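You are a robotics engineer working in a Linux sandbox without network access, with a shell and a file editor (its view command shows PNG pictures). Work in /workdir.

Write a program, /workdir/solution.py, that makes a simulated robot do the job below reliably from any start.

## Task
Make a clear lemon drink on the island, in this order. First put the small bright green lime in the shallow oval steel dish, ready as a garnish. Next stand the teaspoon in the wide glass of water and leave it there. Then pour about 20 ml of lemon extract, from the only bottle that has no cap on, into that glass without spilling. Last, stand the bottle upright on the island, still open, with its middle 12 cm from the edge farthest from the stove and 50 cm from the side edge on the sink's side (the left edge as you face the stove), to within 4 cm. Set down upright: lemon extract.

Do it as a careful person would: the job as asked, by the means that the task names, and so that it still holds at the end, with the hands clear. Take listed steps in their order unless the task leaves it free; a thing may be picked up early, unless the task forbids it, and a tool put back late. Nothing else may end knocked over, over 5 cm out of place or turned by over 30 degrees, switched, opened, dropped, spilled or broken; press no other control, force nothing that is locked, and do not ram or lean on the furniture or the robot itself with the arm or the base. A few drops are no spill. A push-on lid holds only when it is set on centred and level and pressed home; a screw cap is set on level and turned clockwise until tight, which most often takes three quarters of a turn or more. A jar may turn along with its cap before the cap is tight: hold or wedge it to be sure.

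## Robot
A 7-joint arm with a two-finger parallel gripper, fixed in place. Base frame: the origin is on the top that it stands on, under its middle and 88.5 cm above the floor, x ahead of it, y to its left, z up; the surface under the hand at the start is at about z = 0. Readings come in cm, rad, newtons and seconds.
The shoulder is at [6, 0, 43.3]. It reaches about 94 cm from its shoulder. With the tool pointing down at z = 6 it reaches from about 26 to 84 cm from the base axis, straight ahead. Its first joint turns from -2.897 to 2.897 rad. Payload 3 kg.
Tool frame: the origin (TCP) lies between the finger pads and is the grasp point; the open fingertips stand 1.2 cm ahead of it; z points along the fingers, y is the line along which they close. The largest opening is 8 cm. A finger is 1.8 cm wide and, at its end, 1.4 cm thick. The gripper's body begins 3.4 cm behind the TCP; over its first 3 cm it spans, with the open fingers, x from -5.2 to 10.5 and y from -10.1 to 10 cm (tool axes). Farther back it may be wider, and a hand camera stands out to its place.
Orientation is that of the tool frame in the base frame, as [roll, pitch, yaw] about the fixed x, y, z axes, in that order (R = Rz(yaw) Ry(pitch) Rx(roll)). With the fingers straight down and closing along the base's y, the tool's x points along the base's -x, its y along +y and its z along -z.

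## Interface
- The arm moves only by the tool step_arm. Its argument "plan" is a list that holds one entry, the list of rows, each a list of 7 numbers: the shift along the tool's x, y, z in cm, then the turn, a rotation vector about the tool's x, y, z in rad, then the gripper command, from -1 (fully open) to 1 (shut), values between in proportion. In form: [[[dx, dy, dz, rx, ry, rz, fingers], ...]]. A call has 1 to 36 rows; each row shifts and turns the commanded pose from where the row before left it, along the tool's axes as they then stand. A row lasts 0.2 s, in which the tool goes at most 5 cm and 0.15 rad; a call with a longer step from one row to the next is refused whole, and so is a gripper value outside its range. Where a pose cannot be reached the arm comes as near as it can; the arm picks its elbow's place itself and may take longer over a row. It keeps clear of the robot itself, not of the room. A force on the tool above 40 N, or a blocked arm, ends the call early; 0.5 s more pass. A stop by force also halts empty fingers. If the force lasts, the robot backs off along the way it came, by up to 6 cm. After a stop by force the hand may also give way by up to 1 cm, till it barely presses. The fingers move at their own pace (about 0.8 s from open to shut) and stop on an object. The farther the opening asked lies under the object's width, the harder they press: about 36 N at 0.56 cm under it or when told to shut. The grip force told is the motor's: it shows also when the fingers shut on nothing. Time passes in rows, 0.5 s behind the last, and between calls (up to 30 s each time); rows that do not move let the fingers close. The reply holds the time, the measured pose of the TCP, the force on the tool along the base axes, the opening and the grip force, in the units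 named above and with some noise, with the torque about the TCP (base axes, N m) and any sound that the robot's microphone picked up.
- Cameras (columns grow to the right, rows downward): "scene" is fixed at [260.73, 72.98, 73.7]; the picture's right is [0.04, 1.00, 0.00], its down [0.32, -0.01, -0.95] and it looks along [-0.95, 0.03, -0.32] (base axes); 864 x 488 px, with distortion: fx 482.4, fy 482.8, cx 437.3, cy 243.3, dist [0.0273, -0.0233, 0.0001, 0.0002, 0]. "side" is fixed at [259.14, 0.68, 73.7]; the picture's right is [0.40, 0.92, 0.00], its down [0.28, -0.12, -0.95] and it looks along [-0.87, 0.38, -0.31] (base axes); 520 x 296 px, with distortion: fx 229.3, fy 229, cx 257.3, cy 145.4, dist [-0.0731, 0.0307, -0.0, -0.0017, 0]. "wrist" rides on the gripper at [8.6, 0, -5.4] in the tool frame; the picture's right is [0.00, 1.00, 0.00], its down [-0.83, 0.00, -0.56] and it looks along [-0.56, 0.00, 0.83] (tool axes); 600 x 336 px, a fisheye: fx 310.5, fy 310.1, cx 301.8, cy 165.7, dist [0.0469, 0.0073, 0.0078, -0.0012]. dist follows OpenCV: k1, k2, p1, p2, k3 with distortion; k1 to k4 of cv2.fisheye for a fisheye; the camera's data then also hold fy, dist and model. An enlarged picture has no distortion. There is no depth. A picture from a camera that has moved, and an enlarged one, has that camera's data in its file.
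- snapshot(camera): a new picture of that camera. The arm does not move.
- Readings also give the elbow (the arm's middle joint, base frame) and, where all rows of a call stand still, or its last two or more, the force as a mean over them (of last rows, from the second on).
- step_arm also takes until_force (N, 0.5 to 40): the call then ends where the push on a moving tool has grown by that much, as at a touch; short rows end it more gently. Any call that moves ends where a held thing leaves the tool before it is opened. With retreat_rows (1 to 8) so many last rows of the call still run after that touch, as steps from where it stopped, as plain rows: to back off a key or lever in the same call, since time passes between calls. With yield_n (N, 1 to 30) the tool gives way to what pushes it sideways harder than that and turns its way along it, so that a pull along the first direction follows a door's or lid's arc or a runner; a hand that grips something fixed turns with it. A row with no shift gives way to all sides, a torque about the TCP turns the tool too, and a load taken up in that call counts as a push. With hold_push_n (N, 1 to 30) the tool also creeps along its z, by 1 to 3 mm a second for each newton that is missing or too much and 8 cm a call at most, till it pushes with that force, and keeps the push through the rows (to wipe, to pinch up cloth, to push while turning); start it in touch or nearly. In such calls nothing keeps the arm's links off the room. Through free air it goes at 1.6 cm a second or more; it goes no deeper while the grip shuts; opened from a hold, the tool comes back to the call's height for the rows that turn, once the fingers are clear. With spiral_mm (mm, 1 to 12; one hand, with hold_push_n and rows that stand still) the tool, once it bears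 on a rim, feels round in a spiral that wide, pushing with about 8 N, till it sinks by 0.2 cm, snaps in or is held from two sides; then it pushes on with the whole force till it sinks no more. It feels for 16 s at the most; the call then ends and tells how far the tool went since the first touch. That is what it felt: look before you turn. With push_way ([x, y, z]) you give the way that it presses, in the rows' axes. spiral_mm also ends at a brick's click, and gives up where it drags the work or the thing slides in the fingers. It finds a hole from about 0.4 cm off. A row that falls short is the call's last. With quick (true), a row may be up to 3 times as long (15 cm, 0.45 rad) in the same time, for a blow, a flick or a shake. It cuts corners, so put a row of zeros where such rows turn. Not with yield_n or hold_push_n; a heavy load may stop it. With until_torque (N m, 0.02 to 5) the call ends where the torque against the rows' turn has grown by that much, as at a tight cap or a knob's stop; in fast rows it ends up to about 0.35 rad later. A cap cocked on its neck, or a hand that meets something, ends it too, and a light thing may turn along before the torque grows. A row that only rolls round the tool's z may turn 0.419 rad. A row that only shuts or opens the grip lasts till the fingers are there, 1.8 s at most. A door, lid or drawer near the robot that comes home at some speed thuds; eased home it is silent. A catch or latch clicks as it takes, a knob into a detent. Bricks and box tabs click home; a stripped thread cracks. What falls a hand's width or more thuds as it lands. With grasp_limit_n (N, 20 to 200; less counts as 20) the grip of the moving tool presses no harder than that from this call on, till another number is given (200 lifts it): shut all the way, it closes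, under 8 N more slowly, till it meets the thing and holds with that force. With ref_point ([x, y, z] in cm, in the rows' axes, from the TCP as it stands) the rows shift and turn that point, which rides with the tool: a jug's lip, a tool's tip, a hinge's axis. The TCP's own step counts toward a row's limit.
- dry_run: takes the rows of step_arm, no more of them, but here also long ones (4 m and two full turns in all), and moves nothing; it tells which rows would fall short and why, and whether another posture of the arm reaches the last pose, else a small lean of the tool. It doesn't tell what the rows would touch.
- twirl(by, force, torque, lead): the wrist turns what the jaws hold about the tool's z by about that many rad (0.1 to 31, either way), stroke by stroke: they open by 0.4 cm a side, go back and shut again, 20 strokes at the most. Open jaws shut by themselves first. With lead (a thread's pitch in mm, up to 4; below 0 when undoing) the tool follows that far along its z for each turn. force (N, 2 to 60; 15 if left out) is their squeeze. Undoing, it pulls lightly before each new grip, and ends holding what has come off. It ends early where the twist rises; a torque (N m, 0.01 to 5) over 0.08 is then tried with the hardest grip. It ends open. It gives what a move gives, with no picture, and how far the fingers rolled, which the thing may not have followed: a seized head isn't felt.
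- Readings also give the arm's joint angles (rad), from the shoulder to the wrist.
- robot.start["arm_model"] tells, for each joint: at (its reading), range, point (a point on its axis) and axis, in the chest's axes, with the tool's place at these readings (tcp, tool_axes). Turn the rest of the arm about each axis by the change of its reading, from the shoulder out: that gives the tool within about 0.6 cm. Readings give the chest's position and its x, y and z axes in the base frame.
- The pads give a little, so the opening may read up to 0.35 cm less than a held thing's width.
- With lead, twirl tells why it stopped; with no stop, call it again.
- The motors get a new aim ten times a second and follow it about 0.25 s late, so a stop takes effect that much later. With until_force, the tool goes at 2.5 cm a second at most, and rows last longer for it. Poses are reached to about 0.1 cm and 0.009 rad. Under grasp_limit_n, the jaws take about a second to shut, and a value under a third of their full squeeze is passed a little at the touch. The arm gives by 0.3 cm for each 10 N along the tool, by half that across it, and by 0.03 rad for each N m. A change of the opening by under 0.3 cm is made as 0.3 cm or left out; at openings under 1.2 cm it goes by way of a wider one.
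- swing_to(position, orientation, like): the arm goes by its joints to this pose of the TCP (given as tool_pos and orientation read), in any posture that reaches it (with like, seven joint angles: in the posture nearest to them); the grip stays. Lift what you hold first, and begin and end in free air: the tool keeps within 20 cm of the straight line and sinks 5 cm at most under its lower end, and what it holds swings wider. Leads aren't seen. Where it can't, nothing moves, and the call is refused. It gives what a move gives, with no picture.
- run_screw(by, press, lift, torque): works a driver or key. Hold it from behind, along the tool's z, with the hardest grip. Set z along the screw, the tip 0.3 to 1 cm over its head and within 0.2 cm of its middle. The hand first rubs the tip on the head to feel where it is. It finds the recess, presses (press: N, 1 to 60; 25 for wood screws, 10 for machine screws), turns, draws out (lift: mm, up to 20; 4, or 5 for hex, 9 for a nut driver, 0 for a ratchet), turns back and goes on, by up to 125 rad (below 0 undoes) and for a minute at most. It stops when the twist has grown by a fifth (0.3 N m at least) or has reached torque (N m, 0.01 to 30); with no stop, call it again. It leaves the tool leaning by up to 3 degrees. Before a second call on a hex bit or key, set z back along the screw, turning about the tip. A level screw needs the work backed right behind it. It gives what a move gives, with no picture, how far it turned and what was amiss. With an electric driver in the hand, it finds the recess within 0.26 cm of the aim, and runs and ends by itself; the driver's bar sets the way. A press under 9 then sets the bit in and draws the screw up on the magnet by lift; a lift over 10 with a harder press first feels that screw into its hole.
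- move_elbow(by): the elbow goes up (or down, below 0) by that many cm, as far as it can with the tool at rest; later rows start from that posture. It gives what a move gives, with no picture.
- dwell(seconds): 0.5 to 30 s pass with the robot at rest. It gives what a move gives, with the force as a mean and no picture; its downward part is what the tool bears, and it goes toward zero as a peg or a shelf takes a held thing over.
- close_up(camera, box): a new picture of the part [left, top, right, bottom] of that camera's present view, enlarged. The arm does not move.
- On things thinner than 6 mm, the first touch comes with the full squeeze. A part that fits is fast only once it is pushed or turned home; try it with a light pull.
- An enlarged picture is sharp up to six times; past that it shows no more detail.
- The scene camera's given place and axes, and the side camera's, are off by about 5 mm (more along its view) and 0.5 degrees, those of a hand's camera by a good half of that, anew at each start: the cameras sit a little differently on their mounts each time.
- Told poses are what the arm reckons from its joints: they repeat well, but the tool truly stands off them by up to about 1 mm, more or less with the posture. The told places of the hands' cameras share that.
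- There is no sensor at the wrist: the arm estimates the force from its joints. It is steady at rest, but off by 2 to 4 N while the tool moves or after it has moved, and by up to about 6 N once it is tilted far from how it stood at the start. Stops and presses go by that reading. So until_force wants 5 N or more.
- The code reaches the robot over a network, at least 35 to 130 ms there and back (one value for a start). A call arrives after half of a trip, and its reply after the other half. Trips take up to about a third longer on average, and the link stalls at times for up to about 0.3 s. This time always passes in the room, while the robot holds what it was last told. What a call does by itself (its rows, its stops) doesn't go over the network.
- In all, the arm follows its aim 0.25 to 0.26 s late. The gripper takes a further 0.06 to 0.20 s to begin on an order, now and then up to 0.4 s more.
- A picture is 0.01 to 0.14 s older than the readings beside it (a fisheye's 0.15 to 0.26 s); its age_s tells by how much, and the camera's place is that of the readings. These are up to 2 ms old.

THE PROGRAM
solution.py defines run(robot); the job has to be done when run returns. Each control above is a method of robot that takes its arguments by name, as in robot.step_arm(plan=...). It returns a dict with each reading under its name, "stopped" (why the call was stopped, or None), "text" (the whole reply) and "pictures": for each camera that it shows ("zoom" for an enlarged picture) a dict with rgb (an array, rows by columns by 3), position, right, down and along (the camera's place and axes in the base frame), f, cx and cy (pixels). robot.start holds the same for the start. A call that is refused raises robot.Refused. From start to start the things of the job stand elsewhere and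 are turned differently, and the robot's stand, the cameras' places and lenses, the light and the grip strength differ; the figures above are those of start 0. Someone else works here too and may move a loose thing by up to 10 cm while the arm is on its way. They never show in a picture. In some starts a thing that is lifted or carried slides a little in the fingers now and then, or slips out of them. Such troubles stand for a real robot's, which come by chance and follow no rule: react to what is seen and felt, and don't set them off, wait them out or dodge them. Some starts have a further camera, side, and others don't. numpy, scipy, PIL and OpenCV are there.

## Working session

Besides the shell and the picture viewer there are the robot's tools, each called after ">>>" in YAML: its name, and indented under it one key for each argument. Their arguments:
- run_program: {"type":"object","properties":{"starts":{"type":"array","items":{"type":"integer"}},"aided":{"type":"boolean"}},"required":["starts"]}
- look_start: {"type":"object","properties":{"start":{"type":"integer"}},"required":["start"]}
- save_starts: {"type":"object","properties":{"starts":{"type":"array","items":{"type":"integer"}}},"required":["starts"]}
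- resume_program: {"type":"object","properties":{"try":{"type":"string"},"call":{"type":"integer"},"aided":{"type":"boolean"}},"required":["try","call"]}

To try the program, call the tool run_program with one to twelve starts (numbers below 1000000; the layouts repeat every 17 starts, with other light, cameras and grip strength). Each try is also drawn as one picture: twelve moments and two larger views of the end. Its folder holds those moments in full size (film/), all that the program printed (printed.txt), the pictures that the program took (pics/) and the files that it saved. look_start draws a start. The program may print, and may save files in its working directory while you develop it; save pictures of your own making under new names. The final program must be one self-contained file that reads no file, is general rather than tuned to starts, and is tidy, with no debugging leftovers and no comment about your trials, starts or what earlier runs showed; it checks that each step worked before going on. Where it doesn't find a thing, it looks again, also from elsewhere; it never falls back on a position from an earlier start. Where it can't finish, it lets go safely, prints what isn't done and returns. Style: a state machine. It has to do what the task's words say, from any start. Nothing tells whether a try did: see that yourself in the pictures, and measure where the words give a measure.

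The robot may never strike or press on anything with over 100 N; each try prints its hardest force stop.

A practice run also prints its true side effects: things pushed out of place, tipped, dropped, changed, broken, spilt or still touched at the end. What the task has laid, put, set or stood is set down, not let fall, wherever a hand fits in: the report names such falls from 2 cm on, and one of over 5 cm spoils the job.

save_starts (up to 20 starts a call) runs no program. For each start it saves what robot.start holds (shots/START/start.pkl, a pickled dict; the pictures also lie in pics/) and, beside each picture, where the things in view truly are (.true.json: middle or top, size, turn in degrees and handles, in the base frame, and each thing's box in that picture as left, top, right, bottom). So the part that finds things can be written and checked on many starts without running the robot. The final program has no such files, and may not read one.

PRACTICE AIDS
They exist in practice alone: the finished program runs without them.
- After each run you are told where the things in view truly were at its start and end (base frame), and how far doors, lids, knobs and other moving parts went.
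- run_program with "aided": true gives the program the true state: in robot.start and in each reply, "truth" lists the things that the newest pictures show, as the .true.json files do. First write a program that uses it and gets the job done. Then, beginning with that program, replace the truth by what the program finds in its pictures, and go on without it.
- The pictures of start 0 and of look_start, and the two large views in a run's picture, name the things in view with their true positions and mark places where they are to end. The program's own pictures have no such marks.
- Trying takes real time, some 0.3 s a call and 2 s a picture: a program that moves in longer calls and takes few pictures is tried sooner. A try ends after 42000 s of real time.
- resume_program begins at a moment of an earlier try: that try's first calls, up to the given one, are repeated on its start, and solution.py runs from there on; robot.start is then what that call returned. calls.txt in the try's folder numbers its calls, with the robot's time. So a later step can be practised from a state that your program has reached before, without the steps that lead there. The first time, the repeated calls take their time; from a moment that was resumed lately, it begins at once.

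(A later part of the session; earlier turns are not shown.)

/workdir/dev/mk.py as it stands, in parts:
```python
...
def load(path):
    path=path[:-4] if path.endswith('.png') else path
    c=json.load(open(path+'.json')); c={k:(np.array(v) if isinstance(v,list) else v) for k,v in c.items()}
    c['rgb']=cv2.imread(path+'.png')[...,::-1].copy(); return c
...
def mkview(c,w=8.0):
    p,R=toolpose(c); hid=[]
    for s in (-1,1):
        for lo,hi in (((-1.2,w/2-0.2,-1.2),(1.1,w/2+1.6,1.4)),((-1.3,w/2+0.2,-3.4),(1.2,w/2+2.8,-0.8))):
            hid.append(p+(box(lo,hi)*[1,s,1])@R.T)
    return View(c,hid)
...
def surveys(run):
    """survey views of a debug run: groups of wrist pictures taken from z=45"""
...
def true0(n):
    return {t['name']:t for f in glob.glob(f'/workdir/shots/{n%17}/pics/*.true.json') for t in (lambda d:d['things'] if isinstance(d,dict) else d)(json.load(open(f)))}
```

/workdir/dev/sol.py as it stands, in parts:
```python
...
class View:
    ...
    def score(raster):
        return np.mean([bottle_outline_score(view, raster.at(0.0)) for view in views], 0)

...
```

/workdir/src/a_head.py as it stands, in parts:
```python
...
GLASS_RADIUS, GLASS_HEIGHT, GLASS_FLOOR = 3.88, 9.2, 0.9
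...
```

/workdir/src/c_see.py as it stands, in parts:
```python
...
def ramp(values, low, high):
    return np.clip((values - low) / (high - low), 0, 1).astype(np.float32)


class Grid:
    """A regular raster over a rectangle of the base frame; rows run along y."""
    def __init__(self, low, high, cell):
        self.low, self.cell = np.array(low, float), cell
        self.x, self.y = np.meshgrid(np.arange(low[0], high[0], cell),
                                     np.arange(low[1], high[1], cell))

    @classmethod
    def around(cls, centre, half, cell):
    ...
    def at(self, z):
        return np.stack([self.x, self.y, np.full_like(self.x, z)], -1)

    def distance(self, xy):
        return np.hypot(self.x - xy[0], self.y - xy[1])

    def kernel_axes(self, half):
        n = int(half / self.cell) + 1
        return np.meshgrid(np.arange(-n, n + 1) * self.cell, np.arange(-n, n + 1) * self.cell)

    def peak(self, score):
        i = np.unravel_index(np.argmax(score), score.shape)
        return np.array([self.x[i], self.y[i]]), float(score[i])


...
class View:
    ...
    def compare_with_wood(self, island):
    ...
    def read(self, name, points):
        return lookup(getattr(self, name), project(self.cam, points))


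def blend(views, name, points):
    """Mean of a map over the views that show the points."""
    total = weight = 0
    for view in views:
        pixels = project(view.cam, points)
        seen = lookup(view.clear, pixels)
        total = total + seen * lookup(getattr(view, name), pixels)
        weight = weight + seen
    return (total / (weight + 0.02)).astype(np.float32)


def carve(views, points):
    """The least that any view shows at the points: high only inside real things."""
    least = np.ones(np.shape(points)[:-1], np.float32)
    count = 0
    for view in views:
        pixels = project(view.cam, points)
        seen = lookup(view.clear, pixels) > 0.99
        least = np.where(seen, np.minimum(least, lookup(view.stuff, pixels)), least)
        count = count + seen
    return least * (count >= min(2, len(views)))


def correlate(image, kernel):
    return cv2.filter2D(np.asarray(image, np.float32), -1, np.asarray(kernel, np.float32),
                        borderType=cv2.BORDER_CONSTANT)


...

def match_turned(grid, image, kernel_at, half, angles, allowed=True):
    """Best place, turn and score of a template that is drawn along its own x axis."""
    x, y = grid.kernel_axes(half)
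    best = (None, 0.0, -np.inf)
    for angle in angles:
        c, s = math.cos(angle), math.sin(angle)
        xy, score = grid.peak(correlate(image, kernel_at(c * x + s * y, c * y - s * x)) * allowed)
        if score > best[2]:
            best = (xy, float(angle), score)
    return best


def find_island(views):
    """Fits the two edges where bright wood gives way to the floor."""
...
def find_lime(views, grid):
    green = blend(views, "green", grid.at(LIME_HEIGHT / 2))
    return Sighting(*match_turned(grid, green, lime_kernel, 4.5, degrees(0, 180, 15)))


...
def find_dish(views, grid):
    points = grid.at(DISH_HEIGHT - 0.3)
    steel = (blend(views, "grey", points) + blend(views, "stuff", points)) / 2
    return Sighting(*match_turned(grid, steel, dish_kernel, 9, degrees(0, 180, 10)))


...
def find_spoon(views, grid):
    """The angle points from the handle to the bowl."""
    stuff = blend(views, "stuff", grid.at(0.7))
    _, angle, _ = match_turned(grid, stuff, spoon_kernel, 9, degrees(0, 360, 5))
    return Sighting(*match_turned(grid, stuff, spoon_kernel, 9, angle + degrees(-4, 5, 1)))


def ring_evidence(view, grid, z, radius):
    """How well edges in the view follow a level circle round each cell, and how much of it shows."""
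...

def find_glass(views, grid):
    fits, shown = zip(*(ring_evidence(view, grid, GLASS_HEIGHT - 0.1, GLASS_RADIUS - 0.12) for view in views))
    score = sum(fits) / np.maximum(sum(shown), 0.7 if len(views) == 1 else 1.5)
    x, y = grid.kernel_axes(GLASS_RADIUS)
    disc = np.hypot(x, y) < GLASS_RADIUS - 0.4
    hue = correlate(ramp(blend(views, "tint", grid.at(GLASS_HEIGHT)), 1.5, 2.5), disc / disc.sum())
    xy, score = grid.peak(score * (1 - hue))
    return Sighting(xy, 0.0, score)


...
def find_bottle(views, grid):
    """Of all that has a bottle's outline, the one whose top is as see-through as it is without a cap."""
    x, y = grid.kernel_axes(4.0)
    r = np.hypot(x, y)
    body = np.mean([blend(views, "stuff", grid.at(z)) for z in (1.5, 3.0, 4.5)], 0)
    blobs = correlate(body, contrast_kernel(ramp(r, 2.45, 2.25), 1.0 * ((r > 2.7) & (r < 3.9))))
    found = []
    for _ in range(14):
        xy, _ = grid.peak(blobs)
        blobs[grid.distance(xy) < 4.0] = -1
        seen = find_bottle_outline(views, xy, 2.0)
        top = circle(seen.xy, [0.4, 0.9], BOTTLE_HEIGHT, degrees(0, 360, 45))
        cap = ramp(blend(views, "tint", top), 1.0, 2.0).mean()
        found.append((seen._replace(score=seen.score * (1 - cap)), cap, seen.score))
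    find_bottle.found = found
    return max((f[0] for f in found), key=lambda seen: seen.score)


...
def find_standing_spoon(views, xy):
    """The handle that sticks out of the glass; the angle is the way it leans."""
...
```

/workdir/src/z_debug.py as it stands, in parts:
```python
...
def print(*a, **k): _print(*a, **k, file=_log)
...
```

```bash
cd /workdir; python3 - <<'EOF'
p='/workdir/src/c_see.py'; s=open(p).read()
s=s.replace('''                                     np.arange(low[1], high[1], cell))
''','''                                     np.arange(low[1], high[1], cell))
        self.free = np.ones(self.x.shape, bool)
''')
s=s.replace('''    def distance(self, xy):
        return np.hypot(self.x - xy[0], self.y - xy[1])
''','''    def near(self, xy, radius):
        return np.hypot(self.x - xy[0], self.y - xy[1]) < radius
''')
s=s.replace("np.argmax(score), score.shape)","np.argmax(np.where(self.free, score, -1)), score.shape)")
s=s.replace("blobs[grid.distance(xy) < 4.0] = -1","blobs[grid.near(xy, 4.0)] = -1")
s=s.replace('''    return (total / (weight + 0.02)).astype(np.float32)''','''    return (total / np.maximum(weight, min(2, len(views)))).astype(np.float32)''')
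s=s.replace('''    """Mean of a map over the views that show the points."""''','''    """Mean of a map over the views that show the points; less where only one of several does."""''')
a=s.index("def carve("); b=s.index("def correlate")
s=s[:a]+s[b:]
s=s.replace(", half, angles, allowed=True)",", half, angles)").replace(" * allowed)",")")
s=s.replace('''def find_glass(views, grid):
    fits, shown = zip(*(ring_evidence(view, grid, GLASS_HEIGHT - 0.1, GLASS_RADIUS - 0.12) for view in views))''','''def find_glass(views, grid, radius=GLASS_RADIUS, height=GLASS_HEIGHT):
    """A round rim with nothing coloured inside it."""
    fits, shown = zip(*(ring_evidence(view, grid, height - 0.1, radius - 0.12) for view in views))''')
s=s.replace('''    x, y = grid.kernel_axes(GLASS_RADIUS)
    disc = np.hypot(x, y) < GLASS_RADIUS - 0.4
    hue = correlate(ramp(blend(views, "tint", grid.at(GLASS_HEIGHT)), 1.5, 2.5), disc / disc.sum())''','''    disc = np.hypot(*grid.kernel_axes(radius)) < radius - 0.4
    hue = correlate(ramp(blend(views, "tint", grid.at(height)), 1.5, 2.5), disc / disc.sum())''')
s=s.replace('''        cap = ramp(blend(views, "tint", top), 1.0, 2.0).mean()
''','''        cap = ramp(blend(views, "tint", top), 1.0, 2.0).mean()
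        cap = max(cap, ramp(blend(views, "tint", top * [1, 1, 0.15]), 1.6, 2.6).mean())
''')
open(p,'w').write(s)
EOF
cat > t11.py <<'EOF'
import sys; sys.path.insert(0,'dev')
from mk import *
def sets():
    for r in sys.argv[1:]:
        if r=='old':
            for f in sorted(glob.glob('runs/00[45]_*/log.pkl'))[:5]:
                L=pickle.load(open(f,'rb')); yield int(f.split('start')[1].split('/')[0]),[L[f's{i}'] for i in range(8)]
        else:
            for d in glob.glob(f'runs/{r}_*'):
                for g in surveys(d)[::2]: yield int(d.split('start')[1]),[load(f) for f in g]
print([t for n in range(17) for k,t in true0(n).items() if 'measur' in k][:1])
for f in glob.glob('runs/005_*/log.pkl')[:3]:
    print([t for c in pickle.load(open(f,'rb')).values() for t in c['truth'] if 'measur' in t['name']][:1])
for s,C in sets():
    V=[mkview(c) for c in C]; isl=find_island(V[:4])
    for v in V: v.compare_with_wood(isl)
    g=Grid(isl.corner,isl.corner+[112,62],0.2); b=np.array(true0(s)['lemon extract bottle']['centre'][:2])
    gl=find_glass(V,g); li=find_lime(V,g); di=find_dish(V,g)
    g.free&=~(g.near(gl.xy,5.5)|g.near(li.xy,4.5)|g.near(di.xy,5))
    r=find_bottle(V,g)
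    F=find_bottle.found; k=[i for i,f in enumerate(F) if np.linalg.norm(f[0].xy-b)<1.2]
    oth=sorted([f for f in F if np.linalg.norm(f[0].xy-b)>1.2],key=lambda f:-f[0].score)[:1]
    g.free&=~g.near(r.xy,4.5); sp=find_spoon(V,g); st=find_standing_spoon(V,gl.xy)
    o=f"{s} bottle {r.score:.2f} rank {k} oth {oth[0][0].score:.2f} | spoon {sp.xy} {sp.score:.2f} standing {st.score:.2f} | cup"
    c=find_glass(V,g,2.25,5.6); o+=f" {c.xy-isl.corner} {c.score:.2f}"; g.free&=~g.near(c.xy,4);c=find_glass(V,g,2.25,5.6); o+=f" {c.xy-isl.corner} {c.score:.2f}"
    print(o)
EOF
python3 t11.py 009 old
```

```text
[]
[{'name': 'small measuring glass', 'centre': [73.5, -45.0, 2.8], 'size': [4.8, 4.6, 5.5], 'yaw': 0.0, 'tilt': 0, 'foot_top_z': [0.0, 5.5]}]
[{'name': 'small measuring glass', 'centre': [73.5, -40.0, 2.8], 'size': [4.8, 4.6, 5.5], 'yaw': 0.0, 'tilt': 0, 'foot_top_z': [0.0, 5.5]}]
[{'name': 'small measuring glass', 'centre': [73.5, -45.0, 2.8], 'size': [4.8, 4.6, 5.5], 'yaw': 0.0, 'tilt': 0, 'foot_top_z': [0.0, 5.5]}]
13 bottle 0.45 rank [6] oth 0.20 | spoon [ 79.  -32.8] 0.86 standing 0.27 | cup [22.8 29.8] 0.62 [105.4  29.2] 0.32
13 bottle 0.41 rank [6] oth 0.19 | spoon [ 79.  -32.4] 0.84 standing 0.21 | cup [22.8 29.8] 0.60 [105.4  29.2] 0.30
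8 bottle 0.55 rank [2] oth 0.21 | spoon [ 49.18 -38.69] 0.80 standing 0.14 | cup [23.  29.6] 0.70 [15.  28.8] 0.36
8 bottle 0.48 rank [0] oth 0.19 | spoon [ 48.18 -44.69] 0.71 standing 0.14 | cup [23.  29.6] 0.68 [15.  28.8] 0.31
8 bottle 0.53 rank [0] oth 0.20 | spoon [77.18 -9.49] 0.57 standing 0.66 | cup [23.  29.8] 0.73 [14.8 28.8] 0.38
8 bottle 0.48 rank [2] oth 0.23 | spoon [77.38 -9.49] 0.56 standing 0.56 | cup [23.  29.8] 0.75 [15.  28.8] 0.41
0 bottle 0.48 rank [2] oth 0.16 | spoon [ 60.6 -48. ] 0.83 standing 0.20 | cup [22.8 29.4] 0.61 [104.8  28.6] 0.43
1 bottle 0.48 rank [4] oth 0.21 | spoon [ 51.  -44.4] 0.75 standing 0.28 | cup [23.  30.2] 0.67 [105.4  29.4] 0.43
2 bottle 0.56 rank [0] oth 0.08 | spoon [ 47.2 -20.4] 0.72 standing 0.16 | cup [22.6 29.6] 0.65 [104.6  29.2] 0.45
3 bottle 0.51 rank [2] oth 0.19 | spoon [ 62.  -30.2] 0.86 standing 0.20 | cup [22.8 29.8] 0.67 [104.8  28.8] 0.50
4 bottle 0.56 rank [0] oth 0.23 | spoon [ 47.  -35.8] 0.77 standing 0.22 | cup [22.8 29.6] 0.71 [105.   29.2] 0.52
```

```bash
cd /workdir && ls && cat build.sh && wc -l src/*.py && cat src/a_head.py
```

```text
__pycache__
build.sh
dev
lg.sh
mont.py
pics
runs
shots
solution.py
src
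start0
t1.py
t10.py
t11.py
t2.py
t3.py
t4.py
t5.py
t6.py
t7.py
t8.py
t9.py
tab.py
v
#!/bin/bash
cd /workdir; cat src/a_head.py src/b_arm.py src/c_see.py src/d_plan.py src/e_job.py > solution.py
cp solution.py dev/sol.py
if [ -n "$1" ]; then cat src/z_debug.py >> solution.py; fi
if [ -n "$2" ]; then cat $2 >> solution.py; fi
python3 -m py_compile solution.py
  126 src/a_head.py
  162 src/b_arm.py
  432 src/c_see.py
  151 src/d_plan.py
  503 src/e_job.py
   82 src/z_debug.py
 1456 total
"""Makes a lemon drink: lime into the dish, spoon into the glass, 20 ml of extract, bottle set down.

Everything is found with the wrist camera. Lengths are in cm and angles in rad, in the base frame.
"""
import itertools
import math
from collections import Counter, namedtuple

import cv2
import numpy as np
from scipy import ndimage
from scipy.optimize import minimize
from scipy.spatial.transform import Rotation

# What the task asks for.
DOSE_ML = 20.0
GOAL_FROM_SIDE, GOAL_FROM_FAR, GOAL_TOLERANCE = 50.0, 12.0, 4.0

# Shapes of the things.
LIME_AXES, LIME_HEIGHT = (2.95, 2.4), 4.6
DISH_AXES, DISH_HEIGHT, DISH_FLOOR = (6.7, 4.55), 1.8, 0.4
SPOON_LENGTH = 14.0
GLASS_RADIUS, GLASS_HEIGHT, GLASS_FLOOR = 3.88, 9.2, 0.9
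BOTTLE_RADIUS, BOTTLE_SHOULDER, BOTTLE_HEIGHT = 2.4, 7.4, 10.7
NECK_RADIUS, NECK_START, LABEL = 1.15, 9.05, (1.6, 5.85)
TALLEST = 12.0

# Balls (x, y, z, radius) that cover a thing as it rests on the top; the spoon's bowl lies along x.
BALLS = {
    "lime": np.array([(0, 0, LIME_HEIGHT / 2, 2.7)]),
    "spoon": np.array([(x, 0, z, radius) for x, z, radius in (
        (-6.3, 0.2, 0.7), (-4.8, 0.2, 0.7), (-3.2, 0.45, 0.7), (-1.6, 0.75, 0.7), (0.0, 1.0, 0.7),
        (1.6, 1.25, 0.7), (3.6, 0.8, 1.4), (5.2, 0.8, 1.4), (6.2, 0.9, 0.8))]),
    "bottle": np.array([(1.7 * math.cos(a), 1.7 * math.sin(a), 0.7, 0.8) for a in np.arange(8) * math.pi / 4]
                       + [(0, 0, z, radius) for z, radius in (
                           (2.4, 2.45), (4.5, 2.45), (6.6, 2.45), (8.3, 1.7), (9.8, 1.4))])}

# The hand, in the tool frame.
CAMERA_PLACE = np.array([8.6, 0.0, -5.4])
CAMERA_AXIS = np.array([-0.56, 0.0, 0.83])
FULL_OPENING = 8.0

UP = np.array([0.0, 0.0, 1.0])


class Trouble(Exception):
    """A step did not go as planned; the message tells how."""


# ---------------------------------------------------------------- geometry

def rotation(vector):
    return Rotation.from_rotvec(vector).as_matrix()


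def rotation_vector(matrix):
    return Rotation.from_matrix(matrix).as_rotvec()


def bearing(angle):
    return np.array([math.cos(angle), math.sin(angle), 0.0])


def point(xy, z):
    return np.array([xy[0], xy[1], z], float)


def wrap(angle):
    return (angle + math.pi) % (2 * math.pi) - math.pi


def degrees(start, stop, step):
    return np.radians(np.arange(start, stop, step))


def tool_frame(heading, pitch):
    """Fingers along the heading and pitch below level, closing level, the camera on top."""
    z = bearing(heading) * math.cos(pitch) - UP * math.sin(pitch)
    x = bearing(heading) * math.sin(pitch) + UP * math.cos(pitch)
    return np.column_stack([x, np.cross(z, x), z])


def heading_of(R):
    return math.atan2(R[1, 1], R[0, 1]) + math.pi / 2


def pitch_of(R):
    return math.atan2(-R[2, 2], R[:, 2] @ bearing(heading_of(R)))


def circle(centre, radius, z, angles):
    radius, z = np.asarray(radius)[..., None], np.asarray(z)[..., None]
    return np.stack(np.broadcast_arrays(centre[0] + radius * np.cos(angles),
                                        centre[1] + radius * np.sin(angles), z), -1)


def box(low, high):
    return np.array(list(itertools.product(*zip(low, high))), float)


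# A straight move to place p and orientation R; twist says which way round the vertical it turns.
Leg = namedtuple("Leg", "p R twist", defaults=(0.0,))


def sweep(start, leg, step, turn, eased=False):
    """Poses along a leg, at most step cm and turn rad apart."""
    rest = rotation_vector(rotation(-leg.twist * UP) @ leg.R @ start.R.T)
    angle = math.hypot(abs(leg.twist) + abs(rest[2]), np.linalg.norm(rest[:2]))
    count = max(np.linalg.norm(leg.p - start.p) / step, angle / turn)
    count = max(1, math.ceil(count * (1.3 if eased else 1)))
    t = np.arange(1, count + 1)[:, None] / count
    if eased:
        t = 0.4 * t + 0.6 * t * t * (3 - 2 * t)
    return start.p + t * (leg.p - start.p), rotation(t * leg.twist * UP) @ rotation(t * rest) @ start.R


def trace(start, legs, step, turn, eased=False):
    parts = [sweep(a, b, step, turn, eased) for a, b in zip([start, *legs], legs)]
    return np.concatenate([p for p, _ in parts]), np.concatenate([r for _, r in parts])


def aimed(R, target, distance):
    """The tool place from which the camera faces the target at that distance."""
    return target - R @ (CAMERA_PLACE + distance * CAMERA_AXIS)
```

```bash
cd /workdir && cat src/b_arm.py src/d_plan.py
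```

```text
# ---------------------------------------------------------------- the arm

class Kinematics:
    """Forward and inverse kinematics for many postures at once."""

    def __init__(self, start):
        model, chest = start["arm_model"], np.array(start["chest position"])
        self.zero = np.array(model["at"])
        self.low, self.high = np.array(model["range"]).T
        self.points = np.array(model["point"]) + chest
        self.axes = np.array(model["axis"]) / np.linalg.norm(model["axis"], axis=1)[:, None]
        self.tcp = np.array(model["tcp"]) + chest
        self.tool = Rotation.from_matrix(np.array(model["tool_axes"]).T).as_matrix()
        self.shoulder = self.points[0]

    def forward(self, q):
        """Tool places and orientations, and each joint's point and axis."""
        R, t = np.tile(np.eye(3), (len(q), 1, 1)), np.zeros((len(q), 3))
        points, axes = [], []
        for j, (origin, axis) in enumerate(zip(self.points, self.axes)):
            points.append(R @ origin + t)
            axes.append(R @ axis)
            R = R @ rotation((q[:, j, None] - self.zero[j]) * axis)
            t = points[-1] - R @ origin
        return R @ self.tcp + t, R @ self.tool, np.stack(points, 1), np.stack(axes, 1)

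    def solve(self, q, p, R, rounds, relax=0.0):
        """Postures near q for the poses, their misses in cm, and their Jacobians."""
        for done in range(rounds + 1):
            tcp, tool, points, axes = self.forward(q)
            error = np.hstack([(p - tcp) / 30, rotation_vector(R @ tool.transpose(0, 2, 1))])
            Jt = np.concatenate([np.cross(axes, tcp[:, None] - points) / 30, axes], 2)
            J = Jt.transpose(0, 2, 1)
            if done == rounds:
                return q, 30 * np.linalg.norm(error, axis=1), J
            inverse = Jt @ np.linalg.inv(J @ Jt + 1e-3 * np.eye(6))
            wish = -relax * ((2 * q - self.low - self.high) / (self.high - self.low)) ** 5
            wish[:, 2] -= 0.5 * relax * q[:, 2]
            step = wish + (inverse @ (error[..., None] - J @ wish[..., None]))[..., 0]
            step *= np.minimum(1, 0.4 / (np.abs(step).max(1, keepdims=True) + 1e-9))
            q = np.clip(q + step, self.low, self.high)

    def strain(self, q, J):
        """A cost for coming near a joint's limit or a singular posture."""
        margin = np.minimum(q - self.low, self.high - q).min(1)
        agility = np.linalg.svd(J, compute_uv=False)[:, -1]
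        return 12 * np.maximum(0.35 - margin, 0) + 25 * np.maximum(0.2 - agility, 0)

    def natural(self, p, R):
        """An easy elbow-up posture for each pose."""
        azimuth = np.arctan2(*(p - self.shoulder).T[1::-1])
        wrists = list(itertools.product((-1.5, 0.0, 1.5), (-2.4, 0.6)))
        seeds = np.array([[a, 0.5, 0, 1.9, q5, 0.9, q7] for a in azimuth for q5, q7 in wrists])
        n = len(wrists)
        q, miss, J = self.solve(seeds, np.repeat(p, n, 0), np.repeat(R, n, 0), 30, relax=0.2)
        cost = 20 * miss + self.strain(q, J) + np.abs(q[:, 2]) + 0.2 * np.abs(q[:, 4])
        return q.reshape(-1, n, 7)[np.arange(len(p)), cost.reshape(-1, n).argmin(1)]


class Load(namedtuple("Load", "name width p R")):
    """What the hand holds: its name, its width, and its own frame within the tool frame."""

    @classmethod
    def taken(cls, name, width, tool, xy):
        """A thing at xy on the top, with its x axis along the tool's heading."""
        return cls(name, width, (point(xy, 0) - tool.p) @ tool.R, tool.R.T @ rotation(heading_of(tool.R) * UP))

    @property
    def balls(self):
        balls = BALLS[self.name]
        return np.column_stack([self.p + balls[:, :3] @ self.R.T, balls[:, 3]])

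    def put(self, own, place, R):
        """The tool pose that turns the thing to R and brings its own point to the place."""
        tool = R @ self.R.T
        return Leg(place - R @ own - tool @ self.p, tool)


class Arm:
    """Moves the tool and keeps the latest readings."""

    def __init__(self, robot):
        self.robot = robot
        self.kinematics = Kinematics(robot.start)
        self.grip = -1.0
        self.load = None
        self.note(robot.start)

    def note(self, reply):
        self.pose = Leg(np.array(reply["tool_pos"], float),
                        Rotation.from_euler("xyz", reply["orientation"]).as_matrix())
        self.joints = np.array(reply["joint angles"], float)
        self.opening = reply["opening"]
        if self.load and self.opening < 0.5 * self.load.width:
            name, self.load = self.load.name, None
            raise Trouble(f"the {name} slipped out of the fingers")
        return reply

    def rows(self, places, frames):
        before = np.concatenate([[self.pose.R], frames[:-1]]).transpose(0, 2, 1)
        shifts = (before @ np.diff(places, axis=0, prepend=[self.pose.p])[..., None])[..., 0]
        return np.column_stack([shifts, rotation_vector(before @ frames),
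                                np.full(len(places), self.grip)]).tolist()

    def follow(self, places, frames, **options):
        """Runs through the poses; gives the reason if the robot stops early."""
        for first in range(0, len(places), 36):
            part = slice(first, first + 36)
            reply = self.note(self.robot.step_arm(plan=[self.rows(places[part], frames[part])], **options))
            if reply["stopped"]:
                return reply["stopped"]
            if np.linalg.norm(self.pose.p - places[part][-1]) > 1.0:
                return "the arm fell short"
        return None

    def move(self, legs, pace=1.0):
        """A move through free air."""
        stopped = self.follow(*trace(self.pose, legs, 4.2 * pace, 0.13 * pace, eased=True))
        if stopped:
            raise Trouble(stopped)

    def feel(self, leg, force):
        """A slow move that ends at a touch; gives how far short of the leg's end it stopped."""
        self.follow(*sweep(self.pose, leg, 0.4, 0.02), until_force=force)
        return float(np.linalg.norm(self.pose.p - leg.p))

    def swing(self, leg, posture):
        angles = Rotation.from_matrix(leg.R).as_euler("xyz")
        reply = self.note(self.robot.swing_to(position=leg.p.tolist(), orientation=angles.tolist(),
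                                              like=posture.tolist()))
        if reply["stopped"]:
            raise Trouble(reply["stopped"])

    def reaches(self, legs):
        """Asks the robot whether it can run the legs from where it stands."""
        for coarse in (1, 1.5, 2.5, 4, 8):
            places, frames = trace(self.pose, legs, 6.0 * coarse, 0.25 * coarse)
            if len(places) <= 36:
                break
        return "every row is in reach" in self.robot.dry_run(plan=[self.rows(places, frames)])["text"]

    def fingers(self, width, **options):
        self.grip = float(np.clip(1 - 2 * width / FULL_OPENING, -1, 1))
        self.note(self.robot.step_arm(plan=[[[0, 0, 0, 0, 0, 0, self.grip]] * 2], **options))

    def wait(self, seconds):
        self.note(self.robot.dwell(seconds=seconds))

    def look(self, settle=0.5):
        """A wrist picture, with the fingers and what they hold masked out."""
        if settle:
            self.wait(settle)
        cam = self.robot.snapshot(camera="wrist")["pictures"]["wrist"]
        half = self.opening / 2
        hidden = [box(low, high) * [1, side, 1] for side in (-1, 1) for low, high in (
            ((-1.2, half - 0.2, -1.2), (1.1, half + 1.6, 1.4)), ((-1.3, half + 0.2, -3.4), (1.2, half + 2.8, -0.8)))]
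        if self.load:
            shell = Rotation.create_group("I").apply(np.ones(3) / math.sqrt(3))
            hidden += [ball[:3] + ball[3] * shell for ball in self.load.balls]
        return View(cam, [self.pose.p + points @ self.pose.R.T for points in hidden])


# ---------------------------------------------------------------- keeping clear

HAND_BALLS = np.array(
    [(0, y, -5.5, 2.15) for y in np.linspace(-8.2, 8.2, 11)]
    + [(0, y, -8.0, 3.0) for y in np.linspace(-7.4, 7.4, 7)]
    + [(x, y, -4.4, 1.0) for x in (-1, 1) for y in (-9.3, 9.3)]
    + [(0, 0, z, 4.9) for z in (-14, -17.5, -21, -25)]
    + [(-3.5, 0, -6.0, 2.1), (-3.5, 0, -8.0, 2.1), (8.9, 0, -5.7, 2.4), (6.0, 0, -8.0, 1.3),
       (-4.2, -4.2, -13.0, 3.0), (0, 8.0, -11.5, 2.0)])

SLIDE = 3.0  # how far a held thing may sink in the fingers unnoticed


def finger_balls(opening):
    return np.array([(0, side * (opening / 2 + out), z, radius) for side in (-1, 1)
                     for out, z, radius in ((0.7, 0.3, 0.95), (1.3, -1.2, 1.1), (1.7, -2.6, 1.2))])


class World:
    """Where the things of the job are, and how far any point is from what stands on the island."""

    def __init__(self):
        self.things = {}
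        self.field = None

    def cylinders(self, name):
        """Upright cylinders (x, y, radius, top) that cover a thing."""
        xy, angle, _ = self.things[name]
        along = bearing(angle)[:2]
        if name == "lime":
            return [(*xy, 2.7, LIME_HEIGHT + DISH_FLOOR)]
        if name == "dish":
            return [(*(xy + k * along), radius, DISH_HEIGHT) for k, radius in ((-3, 3.7), (0, 4.55), (3, 3.7))]
        if name == "spoon":
            return [(*(xy + k * along), 1.5 if k > 3 else 0.8, 1.4) for k in np.linspace(-6.2, 5.6, 9)]
        if name == "standing spoon":
            xy = self.things["glass"].xy
            return [(x, y, 0.7, z + 0.5) for x, y, z in handle_line(xy, angle, 0.55, np.linspace(-1, 4.2, 5))]
        if name == "glass":
            return [(*xy, GLASS_RADIUS, GLASS_HEIGHT)]
        return [(*xy, BOTTLE_RADIUS, BOTTLE_SHOULDER + 0.5), (*xy, NECK_RADIUS + 0.1, BOTTLE_HEIGHT)]

    def map(self, views, island):
        self.grid = grid = Grid(island.corner - 2, island.corner + [116, 76], 0.5)
        self.heights = height_map(views, grid, [c for name in self.things for c in self.cylinders(name)])
        self.heights *= island.inset(grid.at(0)) > 1.0
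        levels = np.arange(0, 32, grid.cell)[:, None, None]
        free = levels >= np.pad(self.heights, 1)
        self.field = ndimage.distance_transform_edt(free, sampling=grid.cell).astype(np.float32) - grid.cell / 2

    def distance(self, points, ignore=()):
        if self.field is None:
            return points[..., 2] - TALLEST
        cells = np.stack([points[..., 2], points[..., 1] - self.grid.low[1], points[..., 0] - self.grid.low[0]])
        cells = cells / self.grid.cell + np.reshape([0, 1, 1], (3,) + (1,) * (points.ndim - 1))
        inside = np.clip(cells.T, 0, np.array(self.field.shape) - 1).T
        nearest = np.hypot(ndimage.map_coordinates(self.field, inside, order=1),
                           np.linalg.norm(cells - inside, axis=0) * self.grid.cell)
        nearest[ndimage.map_coordinates(self.field, inside, order=0) < 0] = -0.5
        for name in set(self.things) - set(ignore):
            for x, y, radius, top in self.cylinders(name):
                out, over = np.hypot(points[..., 0] - x, points[..., 1] - y) - radius, points[..., 2] - top
                gap = np.hypot(np.maximum(out, 0), np.maximum(over, 0)) + np.minimum(np.maximum(out, over), 0)
                nearest = np.minimum(nearest, gap)
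        return nearest


# One way to do a step: what it costs as such, its legs, and what the step needs to know of it.
Option = namedtuple("Option", "cost legs detail", defaults=(None,))
Plan = namedtuple("Plan", "cost legs detail posture gap")


class Planner:
    """Picks among options the one that the arm runs easily and with room to spare."""

    BATCH = 40

    def __init__(self, arm, world):
        self.arm, self.world = arm, world

    @staticmethod
    def crowding(gap):
        return 0.5 * np.maximum(3.0 - gap, 0) + 4 * np.maximum(1.5 - gap, 0) + 20 * np.maximum(0.6 - gap, 0)

    def hand_gap(self, places, frames, opening, target, receiver):
        """Least room round the hand. It may touch the target; what it holds may near the receiver."""
        def gap(balls, ignore, drop=0.0):
            centres = places[:, None] + balls[:, :3] @ frames.transpose(0, 2, 1) - drop * UP
            return self.world.distance(centres, ignore) - balls[:, 3], centres[..., 2] - balls[:, 3]

        room, height = gap(HAND_BALLS, [target])
        gaps = [room.min(), height.min() + 0.8]
        low = [name for name in ("dish", "spoon") if name == receiver]
        gaps.append(gap(finger_balls(opening), [target, *low])[0].min() + 0.5)
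        if self.arm.load:
            gaps.append(gap(self.arm.load.balls, [target, receiver])[0].min() + 0.5)
            gaps.append(gap(self.arm.load.balls, [target, receiver], SLIDE)[0].min() + 1.0)
        return min(gaps)

    def arm_cost(self, paths, swung):
        """Follows the paths with the arm's model; gives their costs and first postures."""
        model = self.arm.kinematics
        longest = max(len(places) for places, _ in paths)
        places, frames = (np.array([part[np.minimum(np.arange(longest), len(part) - 1)] for part in parts])
                          for parts in zip(*paths))
        first = model.natural(places[:, 0], frames[:, 0]) if swung else np.tile(self.arm.joints, (len(paths), 1))
        q, strain, miss, gap = first, 0, 0, np.inf
        for k in range(longest):
            q, missed, J = model.solve(q, places[:, k], frames[:, k], 3, relax=0.02)
            _, _, points, axes = model.forward(q)
            elbow, wrist, aside = points[:, 3], points[:, 5], axes[:, 5]
            centres = np.stack([wrist, wrist + 7 * aside, 0.7 * wrist + 0.3 * elbow + 6 * aside,
                                0.4 * wrist + 0.6 * elbow, elbow], 1)
            room = np.minimum(self.world.distance(centres), centres[..., 2]) - [6, 5.5, 5, 6.5, 9]
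            strain, miss = np.maximum(strain, model.strain(q, J)), np.maximum(miss, missed)
            gap = np.minimum(gap, room.min(1) - 1.0)
        return np.where(miss < 0.4, strain + self.crowding(gap), np.inf), first

    def rank(self, options, target=None, receiver=None, opening=None, swung=False):
        """The best few plans. If swung, the arm is free to take any posture at the first leg's end."""
        options = sorted(options, key=lambda option: option.cost)
        opening = self.arm.opening if opening is None else opening
        plans, waiting = [], []
        while True:
            best = plans[0].cost if plans else np.inf
            for option in options[:4 * self.BATCH]:
                if option.cost < best:
                    start = option.legs[0] if swung else self.arm.pose
                    gap = self.hand_gap(*trace(start, option.legs, 1.5, 0.12), opening, target, receiver)
                    if gap > -0.5:
                        waiting.append((option.cost + self.crowding(gap), gap, start, option))
            del options[:4 * self.BATCH]
            waiting = sorted((entry for entry in waiting if entry[0] < best), key=lambda entry: entry[0])
            if not waiting and not (options and options[0].cost < best):
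                return plans[:6]
            batch, waiting = waiting[:self.BATCH], waiting[self.BATCH:]
            if batch:
                costs, postures = self.arm_cost([trace(start, option.legs, 5.0, 0.25)
                                                 for _, _, start, option in batch], swung)
                plans += [Plan(cost + extra, option.legs, option.detail, posture, gap)
                          for (cost, gap, _, option), extra, posture in zip(batch, costs, postures) if extra < np.inf]
                plans.sort(key=lambda plan: plan.cost)

    def choose(self, options, what, **context):
        """The best plan that the robot, too, finds in reach from where it stands."""
        for plan in self.rank(options, **context):
            if self.arm.reaches(plan.legs):
                return plan
        raise Trouble(f"no clear way to {what}")
```

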